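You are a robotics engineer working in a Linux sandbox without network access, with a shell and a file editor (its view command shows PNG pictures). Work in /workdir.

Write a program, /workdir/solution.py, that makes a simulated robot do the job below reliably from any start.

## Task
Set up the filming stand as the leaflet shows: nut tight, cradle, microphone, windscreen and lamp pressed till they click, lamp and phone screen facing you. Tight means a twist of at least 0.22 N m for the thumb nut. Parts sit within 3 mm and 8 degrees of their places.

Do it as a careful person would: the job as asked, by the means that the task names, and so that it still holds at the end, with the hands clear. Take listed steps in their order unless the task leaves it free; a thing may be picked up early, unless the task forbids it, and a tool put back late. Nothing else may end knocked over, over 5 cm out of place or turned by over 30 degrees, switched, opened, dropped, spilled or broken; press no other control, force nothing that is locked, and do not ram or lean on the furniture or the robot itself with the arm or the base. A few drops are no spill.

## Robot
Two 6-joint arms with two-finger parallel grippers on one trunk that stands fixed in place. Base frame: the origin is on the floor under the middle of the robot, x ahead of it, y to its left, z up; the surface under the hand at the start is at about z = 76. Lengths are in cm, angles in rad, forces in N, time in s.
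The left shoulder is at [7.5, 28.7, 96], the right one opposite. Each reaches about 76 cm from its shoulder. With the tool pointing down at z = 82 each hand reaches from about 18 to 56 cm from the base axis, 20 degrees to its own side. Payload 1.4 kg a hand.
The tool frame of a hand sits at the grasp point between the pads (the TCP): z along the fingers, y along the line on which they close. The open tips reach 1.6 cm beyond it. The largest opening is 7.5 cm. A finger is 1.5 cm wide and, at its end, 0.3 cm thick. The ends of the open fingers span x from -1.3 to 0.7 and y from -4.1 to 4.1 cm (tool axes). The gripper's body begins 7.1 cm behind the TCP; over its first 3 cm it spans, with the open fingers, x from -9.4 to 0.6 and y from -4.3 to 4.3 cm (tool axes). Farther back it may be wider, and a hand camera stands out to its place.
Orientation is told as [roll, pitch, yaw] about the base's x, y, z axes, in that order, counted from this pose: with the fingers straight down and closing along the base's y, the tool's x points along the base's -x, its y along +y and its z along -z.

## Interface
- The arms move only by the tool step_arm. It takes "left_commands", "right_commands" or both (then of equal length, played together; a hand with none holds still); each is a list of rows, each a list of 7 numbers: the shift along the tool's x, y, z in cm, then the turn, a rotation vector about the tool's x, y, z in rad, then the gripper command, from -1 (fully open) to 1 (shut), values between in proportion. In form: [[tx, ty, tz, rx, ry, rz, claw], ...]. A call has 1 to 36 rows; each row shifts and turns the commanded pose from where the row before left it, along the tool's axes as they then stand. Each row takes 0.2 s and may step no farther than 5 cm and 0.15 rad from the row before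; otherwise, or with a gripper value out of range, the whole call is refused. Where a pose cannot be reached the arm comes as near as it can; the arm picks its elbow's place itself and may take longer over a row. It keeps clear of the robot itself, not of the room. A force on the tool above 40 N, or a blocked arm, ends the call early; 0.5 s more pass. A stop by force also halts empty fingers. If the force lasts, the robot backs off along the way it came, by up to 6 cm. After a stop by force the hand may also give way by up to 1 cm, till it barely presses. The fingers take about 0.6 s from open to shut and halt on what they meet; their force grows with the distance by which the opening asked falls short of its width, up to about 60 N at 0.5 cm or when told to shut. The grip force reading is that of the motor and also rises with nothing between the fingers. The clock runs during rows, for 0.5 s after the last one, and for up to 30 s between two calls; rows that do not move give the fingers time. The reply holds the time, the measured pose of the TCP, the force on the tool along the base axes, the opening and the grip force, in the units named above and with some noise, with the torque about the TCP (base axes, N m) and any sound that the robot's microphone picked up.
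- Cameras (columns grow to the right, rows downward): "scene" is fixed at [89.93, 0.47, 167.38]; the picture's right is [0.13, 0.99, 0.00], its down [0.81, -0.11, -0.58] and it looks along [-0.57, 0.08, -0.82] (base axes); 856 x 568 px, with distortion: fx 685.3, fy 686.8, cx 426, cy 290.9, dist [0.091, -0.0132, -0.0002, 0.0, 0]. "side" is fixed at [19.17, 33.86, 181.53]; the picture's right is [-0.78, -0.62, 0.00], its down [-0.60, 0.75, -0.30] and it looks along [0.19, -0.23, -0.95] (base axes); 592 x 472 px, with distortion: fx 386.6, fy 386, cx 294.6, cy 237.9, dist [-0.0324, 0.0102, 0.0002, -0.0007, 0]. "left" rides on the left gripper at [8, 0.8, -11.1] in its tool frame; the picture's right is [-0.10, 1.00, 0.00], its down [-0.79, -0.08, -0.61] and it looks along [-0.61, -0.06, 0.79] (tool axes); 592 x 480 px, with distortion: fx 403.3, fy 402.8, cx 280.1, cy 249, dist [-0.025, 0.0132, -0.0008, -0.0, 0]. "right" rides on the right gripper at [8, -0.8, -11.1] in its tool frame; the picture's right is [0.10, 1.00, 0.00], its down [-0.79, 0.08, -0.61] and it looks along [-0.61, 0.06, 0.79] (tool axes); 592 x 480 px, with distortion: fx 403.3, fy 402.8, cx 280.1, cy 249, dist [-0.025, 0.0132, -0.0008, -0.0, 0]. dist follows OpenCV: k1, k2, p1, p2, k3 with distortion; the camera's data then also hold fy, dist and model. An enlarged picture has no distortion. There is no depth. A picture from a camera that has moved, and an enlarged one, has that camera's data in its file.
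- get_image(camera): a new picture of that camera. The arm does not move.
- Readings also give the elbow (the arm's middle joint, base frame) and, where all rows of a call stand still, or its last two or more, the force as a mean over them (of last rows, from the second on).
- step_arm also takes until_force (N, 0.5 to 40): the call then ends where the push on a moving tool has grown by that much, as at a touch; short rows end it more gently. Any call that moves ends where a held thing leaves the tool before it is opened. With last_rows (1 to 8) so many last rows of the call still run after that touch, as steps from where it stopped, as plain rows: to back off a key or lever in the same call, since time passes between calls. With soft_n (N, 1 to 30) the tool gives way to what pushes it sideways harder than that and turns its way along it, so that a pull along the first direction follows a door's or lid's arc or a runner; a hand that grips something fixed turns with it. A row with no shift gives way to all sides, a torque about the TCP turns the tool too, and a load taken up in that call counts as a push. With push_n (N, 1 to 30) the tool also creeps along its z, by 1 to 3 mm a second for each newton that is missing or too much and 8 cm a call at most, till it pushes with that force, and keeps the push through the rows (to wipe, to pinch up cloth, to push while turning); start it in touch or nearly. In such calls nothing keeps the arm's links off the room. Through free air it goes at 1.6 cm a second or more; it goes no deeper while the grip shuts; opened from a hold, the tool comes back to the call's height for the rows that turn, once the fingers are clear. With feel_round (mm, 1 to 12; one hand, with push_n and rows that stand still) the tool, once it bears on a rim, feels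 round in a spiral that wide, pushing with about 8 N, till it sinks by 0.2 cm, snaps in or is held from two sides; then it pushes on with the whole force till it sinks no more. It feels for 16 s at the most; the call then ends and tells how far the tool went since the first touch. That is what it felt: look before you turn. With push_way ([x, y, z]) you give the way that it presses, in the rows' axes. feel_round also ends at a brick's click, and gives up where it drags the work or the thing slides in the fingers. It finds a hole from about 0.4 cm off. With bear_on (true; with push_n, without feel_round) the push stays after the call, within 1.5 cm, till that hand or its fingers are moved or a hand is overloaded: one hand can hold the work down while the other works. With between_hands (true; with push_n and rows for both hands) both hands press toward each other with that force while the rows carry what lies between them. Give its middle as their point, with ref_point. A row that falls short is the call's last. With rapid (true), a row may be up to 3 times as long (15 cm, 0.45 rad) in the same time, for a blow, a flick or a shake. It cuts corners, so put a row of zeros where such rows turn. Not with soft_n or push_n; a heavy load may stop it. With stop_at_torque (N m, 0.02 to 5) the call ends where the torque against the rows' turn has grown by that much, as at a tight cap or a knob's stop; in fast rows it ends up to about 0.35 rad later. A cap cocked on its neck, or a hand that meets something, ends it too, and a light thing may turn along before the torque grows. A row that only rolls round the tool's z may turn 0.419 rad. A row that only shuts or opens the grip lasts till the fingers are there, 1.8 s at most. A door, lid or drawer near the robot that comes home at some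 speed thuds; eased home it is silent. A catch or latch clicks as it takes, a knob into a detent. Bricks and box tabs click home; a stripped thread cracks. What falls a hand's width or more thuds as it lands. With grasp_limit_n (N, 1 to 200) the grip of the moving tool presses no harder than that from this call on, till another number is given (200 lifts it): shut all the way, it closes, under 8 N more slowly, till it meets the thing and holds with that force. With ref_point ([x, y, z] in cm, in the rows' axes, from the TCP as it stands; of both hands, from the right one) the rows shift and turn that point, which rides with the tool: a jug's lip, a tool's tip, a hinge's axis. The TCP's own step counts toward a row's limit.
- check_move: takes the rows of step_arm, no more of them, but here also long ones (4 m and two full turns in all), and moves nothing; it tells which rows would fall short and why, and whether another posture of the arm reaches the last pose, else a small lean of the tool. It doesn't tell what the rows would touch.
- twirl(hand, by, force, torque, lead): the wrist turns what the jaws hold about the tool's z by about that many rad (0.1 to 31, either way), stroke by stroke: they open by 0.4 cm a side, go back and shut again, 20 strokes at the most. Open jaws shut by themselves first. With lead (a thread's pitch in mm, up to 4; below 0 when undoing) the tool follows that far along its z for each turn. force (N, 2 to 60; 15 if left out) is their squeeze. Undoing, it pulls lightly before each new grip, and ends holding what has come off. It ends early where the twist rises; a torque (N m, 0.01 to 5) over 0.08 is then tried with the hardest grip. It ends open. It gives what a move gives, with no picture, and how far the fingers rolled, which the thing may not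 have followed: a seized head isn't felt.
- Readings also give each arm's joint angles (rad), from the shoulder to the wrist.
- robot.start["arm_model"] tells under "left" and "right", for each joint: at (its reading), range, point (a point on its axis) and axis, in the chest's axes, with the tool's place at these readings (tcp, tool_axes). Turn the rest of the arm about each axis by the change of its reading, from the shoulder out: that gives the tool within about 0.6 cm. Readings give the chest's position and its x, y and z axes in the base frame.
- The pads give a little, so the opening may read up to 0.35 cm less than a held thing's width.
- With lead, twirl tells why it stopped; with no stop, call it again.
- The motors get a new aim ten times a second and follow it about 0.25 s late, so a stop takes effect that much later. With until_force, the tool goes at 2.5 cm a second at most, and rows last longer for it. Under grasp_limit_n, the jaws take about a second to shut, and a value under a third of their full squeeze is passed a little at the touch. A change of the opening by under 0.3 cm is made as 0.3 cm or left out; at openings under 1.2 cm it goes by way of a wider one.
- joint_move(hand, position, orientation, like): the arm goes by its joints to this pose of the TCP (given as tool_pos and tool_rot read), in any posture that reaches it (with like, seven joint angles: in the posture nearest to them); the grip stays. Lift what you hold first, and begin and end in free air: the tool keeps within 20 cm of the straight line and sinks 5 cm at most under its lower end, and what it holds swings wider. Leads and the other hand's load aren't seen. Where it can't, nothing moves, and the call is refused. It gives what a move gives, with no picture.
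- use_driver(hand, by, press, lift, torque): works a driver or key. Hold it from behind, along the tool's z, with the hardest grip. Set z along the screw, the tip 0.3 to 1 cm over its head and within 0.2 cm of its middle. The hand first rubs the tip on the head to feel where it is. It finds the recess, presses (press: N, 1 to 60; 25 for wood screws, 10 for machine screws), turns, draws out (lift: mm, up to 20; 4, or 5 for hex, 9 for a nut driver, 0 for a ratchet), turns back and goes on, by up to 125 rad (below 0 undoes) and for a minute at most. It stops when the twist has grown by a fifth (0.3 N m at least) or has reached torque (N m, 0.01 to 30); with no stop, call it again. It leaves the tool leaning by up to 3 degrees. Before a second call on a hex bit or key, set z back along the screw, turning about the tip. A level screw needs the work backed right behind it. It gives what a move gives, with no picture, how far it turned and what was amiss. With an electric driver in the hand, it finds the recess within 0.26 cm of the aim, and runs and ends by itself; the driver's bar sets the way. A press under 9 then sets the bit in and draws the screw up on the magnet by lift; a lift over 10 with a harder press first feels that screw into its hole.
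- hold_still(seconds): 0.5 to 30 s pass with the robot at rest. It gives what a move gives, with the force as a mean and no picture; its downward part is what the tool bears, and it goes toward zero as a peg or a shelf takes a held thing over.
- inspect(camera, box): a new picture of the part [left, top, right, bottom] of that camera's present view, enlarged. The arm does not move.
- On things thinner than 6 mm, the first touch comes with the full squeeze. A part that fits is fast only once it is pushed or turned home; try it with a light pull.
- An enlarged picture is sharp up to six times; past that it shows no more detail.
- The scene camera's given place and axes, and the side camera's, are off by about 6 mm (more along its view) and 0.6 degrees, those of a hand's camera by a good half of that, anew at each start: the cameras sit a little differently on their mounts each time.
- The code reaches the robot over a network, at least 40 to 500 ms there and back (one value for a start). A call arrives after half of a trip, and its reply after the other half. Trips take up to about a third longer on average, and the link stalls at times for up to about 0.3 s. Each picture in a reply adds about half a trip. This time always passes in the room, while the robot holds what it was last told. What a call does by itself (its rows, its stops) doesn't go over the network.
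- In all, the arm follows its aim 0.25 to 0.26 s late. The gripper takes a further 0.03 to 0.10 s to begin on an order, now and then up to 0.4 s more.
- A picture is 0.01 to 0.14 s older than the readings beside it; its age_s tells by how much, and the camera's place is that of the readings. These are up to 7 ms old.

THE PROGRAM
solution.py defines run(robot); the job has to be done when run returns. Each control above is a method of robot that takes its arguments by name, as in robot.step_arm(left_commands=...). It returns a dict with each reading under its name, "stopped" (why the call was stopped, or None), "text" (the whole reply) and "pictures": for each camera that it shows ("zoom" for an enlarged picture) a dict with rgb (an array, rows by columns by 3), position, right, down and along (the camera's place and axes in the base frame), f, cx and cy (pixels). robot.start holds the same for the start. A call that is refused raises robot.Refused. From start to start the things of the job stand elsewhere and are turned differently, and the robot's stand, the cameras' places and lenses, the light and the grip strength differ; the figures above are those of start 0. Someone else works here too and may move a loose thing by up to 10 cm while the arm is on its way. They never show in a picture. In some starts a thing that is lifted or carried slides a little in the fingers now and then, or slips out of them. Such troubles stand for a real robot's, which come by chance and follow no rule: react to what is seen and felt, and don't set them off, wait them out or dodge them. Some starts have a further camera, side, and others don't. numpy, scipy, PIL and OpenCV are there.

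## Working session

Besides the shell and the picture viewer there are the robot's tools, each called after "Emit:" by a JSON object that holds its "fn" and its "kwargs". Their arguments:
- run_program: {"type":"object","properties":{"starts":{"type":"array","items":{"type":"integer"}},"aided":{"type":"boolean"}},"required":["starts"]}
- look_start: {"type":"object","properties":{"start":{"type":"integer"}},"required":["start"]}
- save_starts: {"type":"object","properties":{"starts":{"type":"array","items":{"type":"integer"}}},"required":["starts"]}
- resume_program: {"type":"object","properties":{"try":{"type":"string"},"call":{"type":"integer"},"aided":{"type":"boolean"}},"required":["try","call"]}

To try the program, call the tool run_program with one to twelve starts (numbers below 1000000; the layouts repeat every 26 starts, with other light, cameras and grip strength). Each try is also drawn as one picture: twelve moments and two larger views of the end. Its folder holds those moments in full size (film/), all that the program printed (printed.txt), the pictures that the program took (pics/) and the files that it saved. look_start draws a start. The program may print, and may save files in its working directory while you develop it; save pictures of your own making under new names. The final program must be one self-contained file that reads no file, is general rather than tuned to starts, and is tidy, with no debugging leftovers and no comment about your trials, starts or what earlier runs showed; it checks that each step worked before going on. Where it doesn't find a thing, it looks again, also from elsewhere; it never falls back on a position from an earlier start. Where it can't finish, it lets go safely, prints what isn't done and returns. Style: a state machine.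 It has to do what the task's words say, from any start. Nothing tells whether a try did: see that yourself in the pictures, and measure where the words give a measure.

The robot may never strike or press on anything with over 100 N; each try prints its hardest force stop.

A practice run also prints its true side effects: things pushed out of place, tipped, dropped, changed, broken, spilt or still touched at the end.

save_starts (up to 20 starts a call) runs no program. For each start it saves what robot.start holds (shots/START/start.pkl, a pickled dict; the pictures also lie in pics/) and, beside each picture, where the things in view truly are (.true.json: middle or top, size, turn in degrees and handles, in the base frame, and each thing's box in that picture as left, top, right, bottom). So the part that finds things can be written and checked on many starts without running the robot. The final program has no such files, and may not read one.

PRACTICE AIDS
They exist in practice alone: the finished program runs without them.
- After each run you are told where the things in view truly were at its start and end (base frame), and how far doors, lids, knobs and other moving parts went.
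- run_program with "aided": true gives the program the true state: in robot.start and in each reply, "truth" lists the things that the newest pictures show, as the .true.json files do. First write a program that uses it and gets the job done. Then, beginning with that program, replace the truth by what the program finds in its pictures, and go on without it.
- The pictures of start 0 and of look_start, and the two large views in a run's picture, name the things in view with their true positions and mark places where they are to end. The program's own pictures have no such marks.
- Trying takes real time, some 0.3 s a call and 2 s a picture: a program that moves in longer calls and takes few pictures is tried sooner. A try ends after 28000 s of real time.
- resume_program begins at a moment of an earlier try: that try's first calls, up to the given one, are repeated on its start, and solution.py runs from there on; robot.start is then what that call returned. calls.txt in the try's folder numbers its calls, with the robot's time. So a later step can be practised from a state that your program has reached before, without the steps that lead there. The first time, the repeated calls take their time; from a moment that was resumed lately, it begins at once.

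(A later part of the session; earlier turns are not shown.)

```bash
cd /workdir && cat src/job.py
```

```text
# ---------------------------------------------------------------- the job

STILL = (0.02, 0.4)  # doubts (cm, degrees) of any part, then of a resting one and of a held one, ever wider
RESTING = [([0.25, 0.25, 0.04], [1, 1, 4]), ([0.9, 0.9, 0.2], [6, 6, 14])]
HELD = [(0.12, 2.5), (0.45, 10), (0.8, [10, 30, 10])]
PITCH, TIGHT = 0.175, 0.38  # the nut's thread, and the twist (N m, with the wrist's friction) at which it is left
PHASE = np.linspace(0, math.pi, 21)[1:]
WIGGLE = (pose(0.35 * np.sin(PHASE)[:, None] * np.c_[np.cos(5 * PHASE), np.sin(5 * PHASE), 0 * PHASE])
          @ turn(Z, 2.5 * np.sin(PHASE) * np.sin(7 * PHASE)))


class Job:
    """The state machine: each state does its work, checks it and returns the next state."""

    def __init__(self, robot):
        self.world = World(robot)
        self.todo, self.grasps, self.setbacks, self.checks = list(STEPS), {}, 0, 0
        self.begin_step()

    def run(self, state):
        while state:
            try:
                state = state()
            except (Setback, self.world.robot.Refused) as trouble:
                print(f'{self.step.part if self.todo else "at the end"}: {trouble}')
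                self.setbacks += 1
                state = self.recover if self.setbacks < 10 and self.todo else self.finish if self.setbacks < 14 else None
        print('Not done: ' + ', '.join(step.part for step in self.todo) if self.todo else 'The stand is set up.')

    def begin_step(self):
        self.move, self.shunned, self.setbacks, self.plans = None, [], 0, 0
        for arm in self.world.arms.values():
            arm.clicked = False

    @property
    def step(self):
        return self.todo[0]

    @property
    def thing(self):
        return self.world.things[self.step.part]

    def seats(self, step):
        """The poses in which a part is home."""
        return self.world.things[step.on].T @ step.seat @ turn(Z, np.arange(step.turns) * 360 / step.turns)

    def above(self, height, like=None):
        """The pose this far over the seat that is turned most like the part."""
        seats = self.seats(self.step)
        return seats[angle_between(seats, self.thing.T if like is None else like).argmin()] @ pose(height * Z)

    def offset(self):
        return apply(inv(self.above(0)), self.thing.position)

    def is_in(self, height, within=0.2):
        """Whether the part stands on its seat's axis, no higher than this."""
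        (x, y, z), tilt = self.offset(), angle_between(self.above(0), self.thing.T)
        return math.hypot(x, y) < within and -0.5 < z < height + within and tilt < self.step.sway + 180 / self.step.turns * (self.step.turns > 2)

    # -------- moves that several states share

    def go(self, arm, T):
        goal = arm.joints_for(T)
        if arm.sweep(goal - arm.q) > 0.5:
            arm.travel(free_way(self.world, arm, goal))

    def park(self, arm):
        T = tool_pose([20, 36 * arm.sign, 101], -12 * arm.sign, 15)
        if length(arm.hand.position - T[:3, 3]) > 4:
            self.go(arm, T)

    def vantage(self, arm, T, load=None):
        """The pose near a given one from which the hand has the most room to come or go."""
        poses = np.array([raised(backed(T, 0 if load else back), up) for back, up in ((2, 2), (0, 3), (3, 0), (1, 1), (0, 1.5), (0, 0))])
        q = arm.joints_for(poses)
        room = clearance(arm.placed(q, arm.width), self.world.obstacles([load]), 2.0)
        return poses[np.argmax(room - np.arange(len(poses)) * 0.15 - 20 * np.maximum(0.06 - arm.chain.margin(q), 0))]

    def sight(self, arm, doubts, others=0, at_seat=False):
        """Measures the part anew, with this hand's camera and so many others."""
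        world, thing = self.world, self.thing
        point, holder = thing.position if at_seat else apply(thing.T, thing.shape.middle), world.holder(thing)
        views = world.look([arm.side] + world.watchers(thing, point, arm.side)[:others], point, 5.5, thing)
        quality, turned = world.measure(thing, views, doubts, holder.hand.T if holder else None)
        if turned:
            raise Setback('it lies the other way round')
        if quality < 0.35 and others < 3:
            self.sight(arm, doubts + (HELD if holder else RESTING)[1:], 3, at_seat)
        elif quality < 0.35 and world.shown(thing, views) > 0.3:
            if not holder:
                world.missing.add(thing)
            raise Setback('it does not show where it was')

    def reach_for(self, arm, grasp):
        """Brings the open fingers round the part; tells whether it lay as it was thought to."""
        thing, doubts = self.thing, HELD if self.world.holder(self.thing) else RESTING
        planned = thing.T @ grasp.T
        arm.grip(grasp.width + PLAY)
        self.go(arm, self.vantage(arm, backed(planned, grasp.depth)))
        self.sight(arm, doubts, 1)
        for back in (grasp.depth - 0.7, 0):
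            target = thing.T @ grasp.T
            if length(target[:3, 3] - planned[:3, 3]) > 0.8 or angle_between(target, planned) > 6:
                return False
            arm.settle(backed(target, back), within=0.2, degrees=2, tries=2)
            self.sight(arm, [STILL, doubts[0]])
        arm.settle(thing.T @ grasp.T, within=0.15, degrees=2, tries=3)
        return True

    def hold(self, arm, grasp):
        """Shuts the fingers on the part and checks that they have it."""
        arm.grip(0, self.step.squeeze)
        if not max(grasp.width - 1.1, 0.3) < arm.width < grasp.width + 0.35:
            raise Setback('the fingers missed it')
        self.thing.put(arm.hand, self.thing.T).loosen(*HELD[0], arm.hand.T)

    def let_go(self, arm, grasp, parent, play=PLAY):
        """Opens the fingers and backs away."""
        self.thing.put(parent, self.thing.T)
        arm.grip(grasp.width + play)
        self.back_off(arm, grasp.depth)

    def back_off(self, arm, depth):
        out = backed(arm.hand.T, depth)
        path = np.vstack([arm.line(out, 0.8), arm.joints_for(self.vantage(arm, out))])
        arm.follow(path[np.r_[True, np.minimum.accumulate(arm.chain.margin(path[1:])) > 0.02]])

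    def carry(self, arm, T):
        """Takes the held part to a pose, or to somewhat above it."""
        self.park(self.world.other(arm))
        self.go(arm, self.vantage(arm, T @ inv(self.thing.value), self.thing))

    def steer(self, arm, T, **limits):
        """Brings the held part to a pose."""
        arm.settle(T @ inv(self.thing.value), self.thing.position, **limits)

    def bear(self, arm, force, shifts):
        """Presses the held part down where it is, while it is shifted about."""
        poses = self.above(self.offset()[2]) @ shifts @ inv(self.thing.value)
        arm.follow(arm.joints_for(poses), arm.winding(-force * Z, self.thing.position))

    def sink(self, arm, floor):
        """Lowers the held part toward a height over its seat, and wiggles it where it sticks."""
        for _ in range(8):
            aim = max(self.offset()[2] - 1.5, floor - 0.2)
            arm.follow(arm.line(self.above(aim) @ inv(self.thing.value), 0.25), 0)
            stuck = self.offset()[2]
            if stuck > aim + 0.35 or aim < floor:
                for force in (2.0, 4.0):
                    if self.offset()[2] > max(floor + 0.08, stuck - 0.3):
                        self.bear(arm, force, WIGGLE)
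                if self.offset()[2] > stuck - 0.3 or self.offset()[2] < floor + 0.15:
                    break
        if arm.load.any():
            self.bear(arm, 0.5, pose(np.zeros((2, 3))))

    def snug(self, arm, room):
        """Twists the nut with a firm grip, by so many degrees at most; tells whether it bore the twist that makes it tight."""
        arm.grip(0, 45)
        axis, gripped, twists, turned = pose(self.thing.position), arm.hand.T, [0.0], 0.0
        while len(twists) < 20 and turned > -room and np.mean(twists[-2:]) < TIGHT:
            wound = arm.winding(np.zeros(3), axis[:3, 3], -min(25 + 8 * len(twists), 52) * Z)
            arm.follow(arm.joints_for(axis @ turn(Z, turned - np.array([0.6, 1.2])) @ inv(axis) @ gripped), wound)
            turned = math.degrees(rotvec(arm.hand.T[:3, :3] @ gripped[:3, :3].T)[2])
            twists.append(arm.torque[2])
        arm.follow([arm.q], 0)
        return np.mean(twists[-2:]) >= TIGHT

    def mount(self, step, degrees):
        """Takes a part to be home, but for its play."""
        thing, seats = self.world.things[step.part], self.seats(step)
        seat = seats[angle_between(seats, thing.T).argmin()]
        thing.put(self.world.things[step.on], seat).loosen(0.03, degrees, seat)

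    def unsettle(self):
        """Allows for a touch having shifted whatever bears the seat."""
        for bearer in self.world.things[self.step.on].line()[:-1]:
            bearer.loosen([0.05, 0.05, 0], [0, 0, 0.4])

    # -------- states

    def survey(self):
        world = self.world
        pictures = world.robot.start['pictures']
        views = [View(pictures[name], world.lenses[name].camera) for name in world.fixed + list(HANDS)]
        if not world.find_board(views):
            raise Setback('the board is not in sight')
        for arm, view in zip(world.arms.values(), views[-2:]):
            world.learn(view, arm.fingers)
        for arm in world.arms.values():
            self.park(arm)
        world.find([world.things[name] for name in LOOSE], world.look(world.lenses))
        return self.plan

    def plan(self):
        world, step, thing = self.world, self.step, self.thing
        self.plans += 1
        if self.plans > 30:
            return self.finish
        if thing in world.missing:
            return self.search
        if step.fasten == 'tighten' and self.is_in(step.snug) and not world.holder(thing):
            return self.tighten
        if thing.name not in self.grasps:
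            self.grasps[thing.name] = usable_grasps(thing, world.arms['left'])
        seats = raised(self.seats(step), step.snug * (step.fasten == 'tighten'))
        self.move = Route(world, step, self.grasps[thing.name], seats, self.shunned).solve()
        if not world.holder(thing):
            return self.pick
        return self.seat if not self.move.onward else self.hand_over if self.move.aloft else self.set_down

    def search(self):
        world, thing = self.world, self.thing
        for arm in world.arms.values():
            self.park(arm)
        hints = [thing.T, self.above(0), self.above(self.step.snug)]
        world.find([thing], world.look(world.lenses), hints)
        if thing in world.missing:
            raise Setback('it is not in sight')
        return self.plan

    def pick(self):
        arm, grasp = self.move.hold
        self.park(self.world.other(arm))
        if not self.reach_for(arm, grasp):
            self.back_off(arm, 1.0)
            return self.plan
        self.hold(arm, grasp)
        if self.step.fasten == 'press' and self.is_in(self.step.snug):
            return self.press
        arm.follow(arm.line(raised(arm.hand.T, LIFT), 0.6))
        self.sight(arm, HELD, 1)
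        return self.plan

    def hand_over(self):
        (giver, given), (taker, taken) = self.move.hold, self.move.onward.hold
        self.park(taker)
        self.go(giver, self.move.goal @ inv(self.thing.value))
        if not self.reach_for(taker, taken):
            self.back_off(taker, 1.0)
            return self.plan
        self.hold(taker, taken)
        giver.grip(given.width + PLAY)
        self.back_off(giver, given.depth)
        self.sight(taker, HELD, 1)
        return self.plan

    def set_down(self):
        (arm, grasp), goal = self.move.hold, self.move.goal
        self.carry(arm, raised(goal, 1.5))
        self.sight(arm, HELD)
        self.steer(arm, raised(goal, 0.6), within=0.2, tries=2)
        arm.follow(arm.line(raised(goal, -0.1) @ inv(self.thing.value), 0.25), 0)
        self.let_go(arm, grasp, self.world.board)
        self.world.rest(self.thing, goal)
        self.sight(arm, RESTING)
        return self.plan

    def seat(self):
        step, arm, height = self.step, self.move.hold.arm, self.step.entry
        self.unsettle()
        self.carry(arm, self.above(height + 1.0, self.move.goal))
        self.sight(arm, HELD, 1, True)
        for attempt in range(4):
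            self.steer(arm, self.above(height + 0.3), tries=3)
            self.sight(arm, [STILL, *HELD], 2, True)
            self.steer(arm, self.above(height + 0.25), tries=2)
            self.sink(arm, step.snug)
            if self.offset()[2] > step.snug + 0.2:
                self.unsettle()
            self.sight(arm, [(0.05, 1.0), *HELD[1:]], 2, True)
            if self.is_in(step.snug):
                return getattr(self, step.fasten or 'release')
            height = self.offset()[2]
        raise Setback('it does not go into its place')

    def press(self):
        thing, arm, force = self.thing, self.move.hold.arm, 3
        home, newton = arm.joints_for(raised(arm.hand.T, -self.offset()[2])), arm.winding(-Z, thing.position)
        while not arm.clicked and force < 27:
            force += 3
            arm.follow([home] * 3, np.outer(force - np.arange(3)[::-1], newton))
        arm.follow([home] * 6, np.outer(np.linspace(force, 1, 7)[1:], newton))
        if not arm.clicked:
            self.sight(arm, HELD, 1, True)
            raise Setback('it did not click')
        return self.release

    def tighten(self):
        """Runs the nut down with a grip so light that the fingers slip once it bears on the bar."""
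        world, nut, bar, foot = self.world, self.thing, self.world.things['bar'], self.world.things['foot']
        if world.holder(nut):
            self.let_go(*self.move.hold, foot)
        hold, headings = widest_stroke(world, nut)
        (arm, grasp), turns = hold, turn(Z, np.linspace(headings[0], headings[-1], 2 + int(np.ptp(headings) / 7)))
        self.move, middle = Move(hold, nut.T, False, None), len(turns) // 2
        stroke = lambda: pose(nut.position) @ turns @ grasp.T
        self.park(world.other(arm))
        nut.put(foot, pose(nut.position) @ turns[middle])
        if not self.reach_for(arm, grasp):
            raise Setback('it is not on its thread')
        lead = PITCH * np.ptp(headings) / 360
        for count in range(1, int(1.6 / lead)):
            arm.follow(arm.joints_for(stroke()[middle::-1]))
            arm.grip(0, 9)
            arm.follow(arm.joints_for(raised(stroke(), -0.1)), 0)
            twist = arm.torque[2]
            nut.put(foot, raised(nut.T, -min(lead, max(self.offset()[2], 0))))
            arm.grip(grasp.width + 1.1)
            arm.follow(arm.joints_for(stroke()[:middle - 1:-1]))
            if count % 5 == 0 or self.offset()[2] < 0.12:
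                bar.loosen(0.03, [3, 0.5, 1], foot.T @ STEPS[1].seat)
                self.sight(arm, [([0.03, 0.03, 0.15], 0.5)], 1)
            if self.offset()[2] < (0.15 if twist > 0.16 or count % 5 == 0 else 0.03):
                arm.settle(stroke()[middle], within=0.15, degrees=2, tries=2)
                if self.snug(arm, np.ptp(headings) / 2):
                    self.mount(STEPS[1], [0.3, 0.3, 1.5])
                    return self.release
                arm.grip(grasp.width + 1.1)
        raise Setback('it does not run down its thread')

    def release(self):
        (arm, grasp), step = self.move.hold, self.step
        self.let_go(arm, grasp, self.world.things[step.on], 0.8)
        self.unsettle()
        self.mount(step, [0.5, 0.5, 2] if step.fasten else [step.sway / 2, 2, 2])
        self.sight(arm, [(0.05, 0.5), (0.5, 10)], 1, True)
        if not self.is_in(step.sway / 70, 0.6 if arm.clicked else 0.25):
            raise Setback('it did not stay in its place')
        self.todo.pop(0)
        self.begin_step()
        return self.plan if self.todo else self.check

    def check(self):
        """Looks the whole stand over, and takes up again any step that no longer holds."""
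        world = self.world
        for arm in world.arms.values():
            self.park(arm)
        self.checks += 1
        views = world.look(world.lenses, world.things['nut'].position + 3 * Z, 19.0)
        for step in STEPS:
            self.todo.insert(0, step)
            if world.measure(self.thing, views, [(0.05, 1.0), (0.5, 8)])[0] < 0.2 < world.shown(self.thing, views):
                world.missing.add(self.thing)
            elif self.is_in(0, 0.3):
                self.todo.pop(0)
        self.todo.reverse()
        return self.plan if self.todo and self.checks < 3 else None

    def recover(self):
        """Takes stock of what the hands hold, and brings them out of tight places."""
        world, thing = self.world, self.thing
        holder = world.holder(thing)
        if self.move:
            self.shunned.append(self.move)
        if holder:
            holder.grip(0, self.step.squeeze)
            if holder.width < 0.3:
                world.missing.add(thing.put(world.board, thing.T))
        for arm in world.arms.values():
            if arm is world.holder(thing):
                over_seat = length(self.offset()[:2]) < 2
                rise = min(self.step.entry + 1.5 - self.offset()[2] if over_seat else LIFT, world.board.position[2] + 20 - thing.position[2])
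                if rise > 0.5:
                    arm.follow(arm.line(raised(arm.hand.T, rise), 0.5))
            elif clearance(arm.placed(arm.q[None], arm.width), world.obstacles(), 2.5)[0] < 2.5:
                arm.grip(min(max(arm.width, self.move.hold.grasp.width if self.move else 0) + 0.8, OPEN))
                self.back_off(arm, 3.5)
        self.move = None
        return self.plan

    def finish(self):
        """Gives up: puts down what is held and takes the hands away."""
        world = self.world
        holder = self.todo and world.holder(self.thing)
        if holder:
            drop = apply(self.thing.T, self.thing.shape.cloud)[:, 2].min() - world.board.position[2]
            with contextlib.suppress(Setback):
                holder.follow(holder.line(raised(holder.hand.T, -drop), 0.5), 0)
            self.let_go(holder, Grasp(None, holder.width, 0), world.board)
        for arm in world.arms.values():
            self.park(arm)


def run(robot):
    job = Job(robot)
    job.run(job.survey)
```

```bash
cd /workdir && cat src/head.py src/kin.py src/shape.py src/parts.py src/hand.py
```

```text
"""Sets up the filming stand with two soft arms.

Every thing, camera and arm has a pose in one shared estimate (Belief), which is corrected by fitting the
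things' edges to pictures (Fit). Arm drives a hand to a true pose against its joints' friction, Planner picks
grasps and ways, and Job is the state machine that works through the leaflet. Lengths are in cm.
"""
import contextlib
import functools
import itertools
import math
from collections import namedtuple

import cv2
import numpy as np
from scipy.spatial import ConvexHull, cKDTree
from scipy.spatial.transform import Rotation

HANDS = ('left', 'right')
X, Y, Z = np.eye(3)
TOOL_DOWN = np.diag([-1.0, 1.0, -1.0])


# ---------------------------------------------------------------- geometry (all of it takes stacks as well)

def skew(v):
    K = np.zeros(np.shape(v) + (3,))
    K[..., [2, 0, 1], [1, 2, 0]] = v
    return K - K.swapaxes(-1, -2)


def rot(vector):
    """Rotation matrix of a rotation vector."""
    K, half_turns = skew(vector), np.linalg.norm(vector, axis=-1)[..., None, None] / math.pi
    return np.eye(3) + np.sinc(half_turns) * K + 0.5 * np.sinc(half_turns / 2) ** 2 * K @ K


def rotvec(matrix):
    return Rotation.from_matrix(matrix).as_rotvec()


def pose(position=(0, 0, 0), rotation=np.eye(3)):
    T = np.zeros(np.broadcast_shapes(np.shape(position)[:-1], np.shape(rotation)[:-2]) + (4, 4))
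    T[..., :3, :3], T[..., :3, 3], T[..., 3, 3] = rotation, position, 1
    return T


def turn(axis, degrees):
    """Pose of a turn about an axis through the origin."""
    return pose(rotation=rot(np.radians(degrees)[..., None] * axis))


def inv(T):
    R = T[..., :3, :3].swapaxes(-1, -2)
    return pose(-(R @ T[..., :3, 3:])[..., 0], R)


def apply(T, points):
    """Points moved by a pose; a stack of poses gives a stack of point lists."""
    shift = T[..., :3, 3] if T.ndim == 2 or np.ndim(points) == 1 else T[..., None, :3, 3]
    return np.asarray(points, float) @ T[..., :3, :3].swapaxes(-1, -2) + shift


def screw(twist):
    """Pose reached along a twist (shift at the origin, rotation vector)."""
    K, angle = skew(twist[..., 3:]), np.linalg.norm(twist[..., 3:], axis=-1)[..., None, None] + 1e-4
    V = np.eye(3) + (1 - np.cos(angle)) / angle ** 2 * K + (angle - np.sin(angle)) / angle ** 3 * K @ K
    return pose((V @ twist[..., :3, None])[..., 0], rot(twist[..., 3:]))


def adjoint(T):
    """Takes twists from a pose's own axes to those that it is given in."""
    A = np.zeros((6, 6))
    A[:3, :3] = A[3:, 3:] = T[:3, :3]
    A[:3, 3:] = skew(T[:3, 3]) @ T[:3, :3]
    return A


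def between(A, B, shares):
    """Poses on the straight way from A to B."""
    shares = np.asarray(shares, float)[..., None]
    spin = rotvec(B[:3, :3] @ A[:3, :3].T)
    return pose(A[:3, 3] + shares * (B[:3, 3] - A[:3, 3]), rot(shares * spin) @ A[:3, :3])


def angle_between(A, B):
    cosine = ((A[..., :3, :3] * B[..., :3, :3]).sum((-1, -2)) - 1) / 2
    return np.degrees(np.arccos(np.clip(cosine, -1, 1)))


def length(v):
    return np.linalg.norm(v, axis=-1)


def unit(v):
    return np.asarray(v, float) / np.maximum(length(v), 1e-12)[..., None]


def wrap(angle):
    return (angle + math.pi) % (2 * math.pi) - math.pi


def tool_pose(position, heading=0.0, lean=0.0, roll=0.0):
    """Tool that leans from straight down toward the heading and is then rolled about its z (degrees)."""
    return pose(position) @ turn(Z, heading) @ turn(-Y, lean) @ pose(rotation=TOOL_DOWN) @ turn(Z, roll)


class Chain:
    """Kinematics of one arm, from the robot's own arm model."""
    USED = [0, 1, 3, 4, 5, 6]

    def __init__(self, model, chest):
        self.zero = np.array(model['at'])[self.USED]
        self.limits = np.array(model['range'])[self.USED]
        self.points = np.array(model['point'])[self.USED] + chest
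        self.axes = unit(np.array(model['axis'])[self.USED])
        u, _, vt = np.linalg.svd(np.array(model['tool_axes']).T)
        self.tool = pose(np.array(model['tcp']) + chest, u @ vt)
        a, b = self.axes[4:]
        self.wrist = self.points[4] + a * np.linalg.lstsq(np.c_[a, -b], self.points[5] - self.points[4], rcond=None)[0][0]

    def links(self, q):
        """The motion of each link from the model's posture."""
        R = rot((q - self.zero)[..., None] * self.axes)
        links = pose(self.points - (R @ self.points[..., None])[..., 0], R)
        for k in range(1, 6):
            links[..., k, :, :] = links[..., k - 1, :, :] @ links[..., k, :, :]
        return links

    def forward(self, q):
        return self.links(q)[..., 5, :, :] @ self.tool

    def twists(self, q):
        """The tool's twist for each joint's turn, as columns."""
        links = self.links(q)
        axes = (links[:, :3, :3] @ self.axes[..., None])[..., 0]
        points = (links[:, :3, :3] @ self.points[..., None])[..., 0] + links[:, :3, 3]
        return np.c_[np.cross(points, axes), axes].T

    def inverse(self, T):
        """Joint angles for a tool pose, elbow up; the elbow comes out straight where it is out of reach."""
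        p, w = self.points, self.axes
        radial = np.cross(w[1], Z)
        flat = lambda v: v @ radial - 1j * v[..., 2]
        motion = T @ inv(self.tool)
        wrist = apply(motion, self.wrist) - p[0]
        swing = wrap(np.arctan2(wrist[..., 1], wrist[..., 0]) - math.atan2(radial[1], radial[0]))
        back = rot(-swing[..., None] * Z)
        wrist, R = (back @ wrist[..., None])[..., 0] + p[0], back @ motion[..., :3, :3]
        pitch = np.angle(flat(R @ w[5]) / flat(w[5]))
        reach = flat(wrist - p[1]) - flat(self.wrist - p[3]) * np.exp(1j * pitch)
        upper, fore = flat(p[2] - p[1]), flat(p[3] - p[2])
        cosine = (abs(reach) ** 2 - abs(upper) ** 2 - abs(fore) ** 2) / (2 * abs(upper * fore))
        elbow = np.arccos(np.clip(cosine, -1, 1)) - np.angle(fore / upper)
        shoulder = np.angle(reach / (upper + fore * np.exp(1j * elbow)))
        R = rot(-pitch[..., None] * w[1]) @ R
        yaw = np.arctan2(R @ w[5] @ np.cross(w[4], w[5]), R @ w[5] @ w[5])
        spun = rot(-yaw[..., None] * w[4]) @ R @ w[4]
        roll = np.arctan2(spun @ np.cross(w[5], w[4]), spun @ w[4])
        q = self.zero + np.stack([swing * w[0][2], shoulder, elbow, pitch - shoulder - elbow, yaw, roll], -1)
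        return self.limits.mean(1) + wrap(q - self.limits.mean(1))

    def margin(self, q):
        """How far the joints keep from their ends, the elbow from straight and the wrist from its lock (rad)."""
        room = np.minimum(q - self.limits[:, 0], self.limits[:, 1] - q) - [0, 0, 0, 0, 0.2, 0]
        return np.minimum(room.min(-1), 0.6 * (q[..., 2] - 0.25))


# ---------------------------------------------------------------- shapes

DARK, LIGHT, RED, METAL, WOOD = range(5)
TONES = np.array([[-1, 0], [1, 0], [0, 1], [0, 0], [0, 0.6]])  # brightness and redness


def circle(radius, sides=48):
    a = np.arange(sides) * 2 * math.pi / sides
    return radius * np.c_[np.cos(a), np.sin(a)]


def rectangle(depth, width, corner=0.0, steps=4):
    quadrants = [(1, 1), (-1, 1), (-1, -1), (1, -1)]
    if not corner:
        return np.array(quadrants) * [depth / 2, width / 2]
    arc = np.linspace(0, math.pi / 2, steps + 1)
    return np.vstack([np.multiply(s, [depth / 2 - corner, width / 2 - corner])
                      + corner * np.c_[np.cos(arc + k * math.pi / 2), np.sin(arc + k * math.pi / 2)]
                      for k, s in enumerate(quadrants)])


def inset(outline, by):
    """A convex outline with each side moved inward."""
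    side = unit(np.roll(outline, -1, 0) - outline)
    inward = np.c_[-side[:, 1], side[:, 0]]
    before = np.roll(inward, 1, 0)
    return outline + by * (inward + before) / (1 + (inward * before).sum(1, keepdims=True))


def at_height(outline, z):
    return np.c_[outline, np.full(len(outline), float(z))]


def prism(outline, profile):
    """Rings of an outline, for a profile of (inset, height)."""
    return np.array([at_height(inset(outline, by), z) for by, z in profile])


def lathe(profile, sides=48):
    """Rings of a turned body, for a profile of (radius, height)."""
    return np.array([at_height(circle(r, sides), z) for r, z in profile])


def box(x, y, z):
    """Rings of a box with these spans."""
    return prism(rectangle(x[1] - x[0], y[1] - y[0]) + [np.mean(x), np.mean(y)], [(0, z[0]), (0, z[1])])


def rod(a, b, radius):
    """Rings of a rod from a to b."""
    axes = np.linalg.svd(np.subtract(b, a)[None])[2][1:]
    return np.array([end + circle(radius, 8) @ axes for end in (a, b)])


def rounded(bottom, top, radius):
    """Profile of a slab with rounded rims."""
    arc = [(radius * (1 - math.sin(a)), radius * (1 - math.cos(a))) for a in np.linspace(0, math.pi / 2, 4)]
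    return [(by, bottom + h) for by, h in arc] + [(by, top - h) for by, h in arc[::-1]]


class Shape:
    """A thing's edges (to find it in pictures), convex solids (for hiding and clearance) and points on them."""

    def __init__(self, grain=0.5):
        self.ends, self.normals = np.zeros((2, 0, 2, 3))
        self.tones, self.drawn = np.zeros((0, 2), int), np.zeros(0, bool)
        self.grain, self.solids, self.corners, self.cloud = grain, [], [], np.zeros((0, 3))

    def edges(self, a, b, left, right, tones, T, creases=True):
        """Edges from a to b, with the normals and tones of the faces to their left and right."""
        ends = np.stack([a, b], -2).reshape(-1, 2, 3)
        normals = np.stack([np.broadcast_to(n, np.shape(a)) for n in (left, right)], -2).reshape(-1, 2, 3)
        tones = np.stack([np.broadcast_to(t, np.shape(a)[:-1]) for t in tones], -1).reshape(-1, 2)
        sharp = creases & ((normals[:, 0] * normals[:, 1]).sum(1) < 0.55)
        self.drawn = np.r_[self.drawn, sharp | (tones[:, 0] != tones[:, 1])]
        self.ends = np.concatenate([self.ends, apply(T, ends)])
        self.normals = np.concatenate([self.normals, normals @ T[:3, :3].T])
        self.tones = np.concatenate([self.tones, tones])
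        return self

    def solid(self, rings, T=np.eye(4)):
        """The convex solid round these rings."""
        rings = apply(T, rings)
        points = rings.reshape(-1, 3)
        self.corners.append(points)
        planes = np.unique(ConvexHull(points).equations.round(3), axis=0)
        self.solids.append((planes, points.mean(0), length(points - points.mean(0)).max()))
        spans = [*zip(points, np.roll(rings, 1, 1).reshape(-1, 3)), *zip(points, rings[1:].reshape(-1, 3))]
        dense = np.vstack([np.linspace(a, b, 2 + int(length(b - a) / self.grain)) for a, b in spans])
        self.cloud = np.r_[self.cloud, dense[np.unique((dense / self.grain * 2).round(), axis=0, return_index=True)[1]]]
        self.half = np.ptp(self.cloud, axis=0) / 2
        self.middle = self.cloud.min(0) + self.half
        return self

    def loft(self, rings, tone, T=np.eye(4), solid=True, base=None, creases=True):
        """A skin over rings, from the lowest up; base is the tone of a surface that it rises from."""
        ahead = np.roll(rings, -1, 1)
        faces = unit(np.cross(ahead[1:] - rings[:-1], rings[1:] - ahead[:-1]))
        band = np.broadcast_to(tone, len(faces))
        cap = np.broadcast_to(Z, faces[:1].shape)
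        skin = np.concatenate([-cap if base is None else cap, faces, cap])
        tones = np.r_[band[0] if base is None else base, band, band[-1]][:, None]
        self.edges(rings, ahead, skin[1:], skin[:-1], (tones[1:], tones[:-1]), T, creases)
        self.edges(rings[:-1], rings[1:], np.roll(faces, 1, 1), faces, (band[:, None], band[:, None]), T, creases)
        return self.solid(rings[:, ::max(1, rings.shape[1] // 16)], T) if solid else self

    def mark(self, outline, z, inside, outside, T=np.eye(4)):
        """A patch or a hole's rim on a face that looks up."""
        ring = at_height(outline, z)
        return self.edges(ring, np.roll(ring, -1, 0), Z, Z, (inside, outside), T)

    def hides(self, eye, points, grow=-0.04):
        """Which points are hidden from the eye (both in the shape's frame)."""
        hidden = np.zeros(len(points), bool)
        rays = points - eye
        ways = unit(rays)
        for planes, middle, radius in self.solids:
            offset = middle - eye
            near = np.flatnonzero(offset @ offset - np.maximum(ways @ offset, 0) ** 2 < (radius + abs(grow)) ** 2)
            if len(near):
                slope = rays[near] @ planes[:, :3].T
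                cut = (grow - planes[:, 3] - planes[:, :3] @ eye) / np.where(np.abs(slope) < 1e-9, 1e-9, slope)
                enter = np.where(slope <= -1e-9, cut, 0).max(1)
                leave = np.where(slope > -1e-9, cut, 1).min(1)
                hidden[near] |= (0 < enter) & (enter < np.minimum(leave, 1))
        return hidden

    def distance(self, points, most):
        """For each list of points (in the shape's frame), about how far the nearest lies outside it."""
        gaps = np.full(len(points), float(most))
        owner, k = np.nonzero((np.abs(points - self.middle) < self.half + most).all(-1))
        points = points[owner, k]
        for planes, middle, radius in self.solids if len(owner) else ():
            near = np.flatnonzero(((points - middle) ** 2).sum(1) < (radius + most) ** 2)
            np.minimum.at(gaps, owner[near], (points[near] @ planes[:, :3].T + planes[:, 3]).max(1))
        return gaps

    def gap(self, other, poses, most):
        """How far another shape keeps from this one at each of these poses (in this one's frame)."""
        gaps = np.full(len(poses), float(most))
        spans = np.abs(poses[:, :3, :3]) @ other.half
        near = (np.abs(apply(poses, other.middle) - self.middle) < self.half + spans + most).all(1)
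        if near.any():
            gaps[near] = np.minimum(self.distance(apply(poses[near], other.cloud), most),
                                    other.distance(apply(inv(poses[near]), self.cloud), most))
        return gaps


# ---------------------------------------------------------------- the kit (z is up from each part's base)

POST, RING = np.array([2.8, 0, 0]), np.array([-2.8, 0, 1.43])  # on the foot
UPRIGHT = turn(-Y, 90)  # stands a slab on its edge, its face toward -x
EGG = np.array([[1.65 * math.sin(a) * (1 - 0.22 * math.cos(a)), -2.5 * math.cos(a)] for a in np.arange(16) * math.pi / 8])


def wedge(near, far, depth):
    return np.array([[depth, far], [-depth, near], [-depth, -near], [depth, -far]]) / 2


def board_shape():
    shape = Shape(1.0).loft(box((-17, 17), (-43, 43), (-0.9, 0)), METAL)
    for y in (7, -9):
        shape.loft(prism(rectangle(5.95, 0.95), [(0, 0), (0, 0.93), (0.1, 1.03)]), WOOD, pose([-12, y, 0]), base=METAL)
    for T, outline, hole in ((pose([-4, -22, 0]), rectangle(3.2, 4.4), rectangle(1.13, 1.13)),
                             (pose([-4, 18, 0]), rectangle(3.2, 3.2), circle(0.47))):
        shape.loft(prism(outline, [(0, 0), (0, 1.21)]), WOOD, T, base=METAL).mark(hole, 1.21, DARK, METAL, T)
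    shape.loft(prism(rectangle(9.2, 2.8), [(0, 0), (0, 2.2)]), WOOD, pose([7.5, -32, 0]), base=METAL)
    return shape.loft(lathe([(2.17, 0), (2.17, 1.18)]), WOOD, pose([7, 30, 0]), base=METAL)


def foot_shape():
    T = pose(POST)
    shape = Shape().loft(prism(rectangle(12, 19, 1.82), rounded(0, 1.43, 0.16)), DARK)
    shape.loft(lathe([(1.99, 1.43), (1.99, 1.82), (1.29, 2.23)]), DARK, T, base=DARK)
    shape.loft(lathe([(1.29, 2.23), (1.29, 5.97), (1.19, 6.07)]), DARK, T, base=DARK)
    shape.loft(prism(wedge(1.88, 1.15, 1.42), [(0, 6.07), (0, 6.76), (0.1, 7.03)]), METAL, T, base=DARK)
    shape.loft(lathe([(0.59, 7.03), (0.59, 9.0)]), METAL, T, base=METAL)
    shape.loft(prism(rectangle(0.545, 1.0), [(0, 9.2), (0, 11.25), (0.08, 11.4)]), METAL, T, base=METAL)
    rim = prism(EGG, [(-0.37, 0), (-0.37, 0.4), (-0.05, 0.4), (-0.05, 0), (0.3, 0)])
    for k in range(len(EGG)):
        shape.solid(rim[:4, [k - 1, k]].swapaxes(0, 1), pose(RING))
    return shape.loft(rim, [RED, RED, RED, DARK], pose(RING), solid=False, base=DARK)


def remote_shape():
    return Shape().loft(prism(EGG, [(0, 0), (0, 1.17)]), LIGHT).mark(circle(0.8) + [0, 0.71], 1.24, RED, LIGHT)


def bar_shape():
    outline = np.array([[1.5, -15.9], [1.5, 11.3], [0.8, 11.9], [-0.8, 11.9], [-1.5, 11.3], [-1.5, -15.9]])
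    shape = Shape().loft(prism(outline, [(0, 0), (0, 1)]), METAL)
    shape.mark(wedge(2.01, 1.26, 1.48), 1, DARK, METAL).mark(rectangle(1.15, 1.15) + [0, -13.47], 1, DARK, METAL)
    for radius, inside, outside in ((1.06, RED, METAL), (0.55, METAL, RED), (0.435, DARK, METAL)):
        shape.mark(circle(radius) + [0, 10.5], 1.02, inside, outside)
    return shape


def nut_shape():
    return Shape().loft(lathe([(1.61, 0), (1.73, 0.12), (1.73, 1.4), (1.61, 1.52)]), RED).mark(circle(0.62), 1.52, DARK, METAL)


def cradle_shape():
    shape = Shape().loft(prism(rectangle(1.59, 7.9), [(0, 0), (0, 3.16)]), DARK).mark(rectangle(0.92, 7.28), 3.16, DARK, METAL)
    return shape.loft(prism(rectangle(1.11, 1.11), [(0.07, -0.91), (0, -0.66), (0, 0)]), METAL)


def microphone_shape():
    body = lathe([(0.95, 0), (1.03, 0.08), (1.03, 3.02), (1.03, 3.33), (1.03, 3.94), (0.95, 4.02)])
    shape = Shape().loft(body, [DARK, DARK, RED, DARK, DARK]).loft(lathe([(0.29, -0.9), (0.36, -0.71), (0.36, 0)]), METAL)
    return shape.loft(lathe([(0.8, 4.02), (0.8, 5.78), (0.52, 6.22)]), METAL, base=DARK)


def windscreen_shape():
    return Shape().loft(lathe([(1.5, 0), (1.7, 0.3), (1.7, 2.19), (1.55, 3.1), (1.09, 3.77), (0.05, 4.0)]), RED)


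def phone_shape():
    return Shape().loft(prism(rectangle(14.52, 7.0), [(-0.06, -0.26), (0, 0.38), (0.1, 0.38)]), [RED, DARK], pose(7.35 * Z) @ UPRIGHT)


def lamp_shape():
    T = pose(11.35 * Z) @ UPRIGHT
    outer = [(7.72, -0.96), (7.92, -0.88), (8.0, -0.68), (8.0, 0.39), (8.0, 0.65), (7.88, 0.94), (7.59, 1.06)]
    rings = lathe([(5.89, -0.96), *outer, *[(13.61 - r, z) for r, z in outer[::-1]]], 64)
    shape = Shape(0.8).loft(rings, [DARK] * 4 + [LIGHT] * 7 + [DARK] * 3, T, solid=False, creases=False)
    for k in range(0, 64, 4):
        shape.solid(rings[[1, 3, 5, 7, 8, 10, 12, 14]][:, [k, (k + 4) % 64]].swapaxes(0, 1), T)
    return shape.loft(lathe([(1.18, 0), (1.18, 3.2)]), DARK)


# ---------------------------------------------------------------- the robot's own shapes

FINGER = np.array([  # sections from root to tip: pad and back on the camera's side, then back and pad on the far side
    [(0.70, 0.23, -5.20), (0.52, 2.62, -5.56), (-6.73, 1.20, -5.09), (-6.73, 0.34, -5.09)],
    [(0.70, 0.05, -1.50), (0.51, 0.76, -1.07), (-3.30, 0.50, -1.32), (-3.30, 0.10, -1.32)],
    [(0.59, 0.00, 0.35), (0.48, 0.51, 0.42), (-1.87, 0.30, 0.25), (-1.87, 0.01, 0.25)],
    [(0.43, 0.00, 1.66), (0.50, 0.27, 1.69), (-0.61, 0.20, 1.66), (-0.61, 0.01, 1.66)]])
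FINGER_ROOT = np.array([[(0.8, 0.3, -7.0), (0.8, 3.0, -7.0), (-9.4, 2.4, -7.0), (-9.4, 0.3, -7.0)],
                        [(0.8, 0.3, -5.7), (0.8, 3.0, -5.7), (-9.4, 2.4, -5.7), (-9.4, 0.3, -5.7)], FINGER[0]])
OPEN = 7.5


def finger_shape(side):
    rings, root = (r[:, ::side] * [1, side, 1] for r in (FINGER, FINGER_ROOT))
    shape = Shape(0.45).loft(rings, METAL, solid=False, creases=False)
    for k in range(len(rings) - 1):
        shape.solid(rings[k:k + 2])
    shape.grain = 1.0
    return shape.solid(root)


def palm_shape(camera):
    """Rail, motor and camera, in the tool's frame."""
    shape = Shape(1.0).solid(box((-9.2, 0.6), (-4.3, 4.3), (-9.0, -7.1))).solid(box((-10.0, -7.0), (-1.8, 1.8), (-12.0, -8.8)))
    shape.solid(rod((-4.4, 0, -8.8), (-4.4, 0, -21.0), 3.2))
    shape.solid(box((-1.1, 1.1), (-1.1, 1.1), (-2.3, -0.1)), camera)
    return shape.solid(rod((-2, 0, -11.8), apply(camera, -1.8 * Z), 0.6))


def trunk_shape():
    """The plate that bears the arms, and the mast on it."""
    return Shape(2.5).solid(box((-6, 17), (-42, 42), (78, 86))).solid(rod((0, 0, 86), (0, 0, 130), 4.5))


def link_shapes(chain):
    """Upper arm, forearm and wrist housing, where they lie in the arm model's posture."""
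    _, shoulder, elbow, pitch = chain.points[:4]
    across, outward = chain.axes[1], unit(chain.points[4] - chain.wrist)
    fore = unit(pitch - elbow)
    upper = Shape(2.5).solid(rod(shoulder, elbow, 4.2))
    forearm = Shape(2.0).solid(rod(elbow + 5 * np.cross(fore, across), pitch, 3.8)).solid(rod(elbow - 4 * across, elbow + 4 * across, 5.5))
    housing = Shape(1.2).solid(rod(pitch - 3.8 * across, pitch + 3.8 * across, 3.5))
    housing.solid(rod(chain.wrist + 3.3 * outward, chain.wrist + 9.5 * outward, 3.3))
    return upper, forearm, housing.solid(rod(pitch, chain.wrist + 5.5 * outward, 3.2))
```

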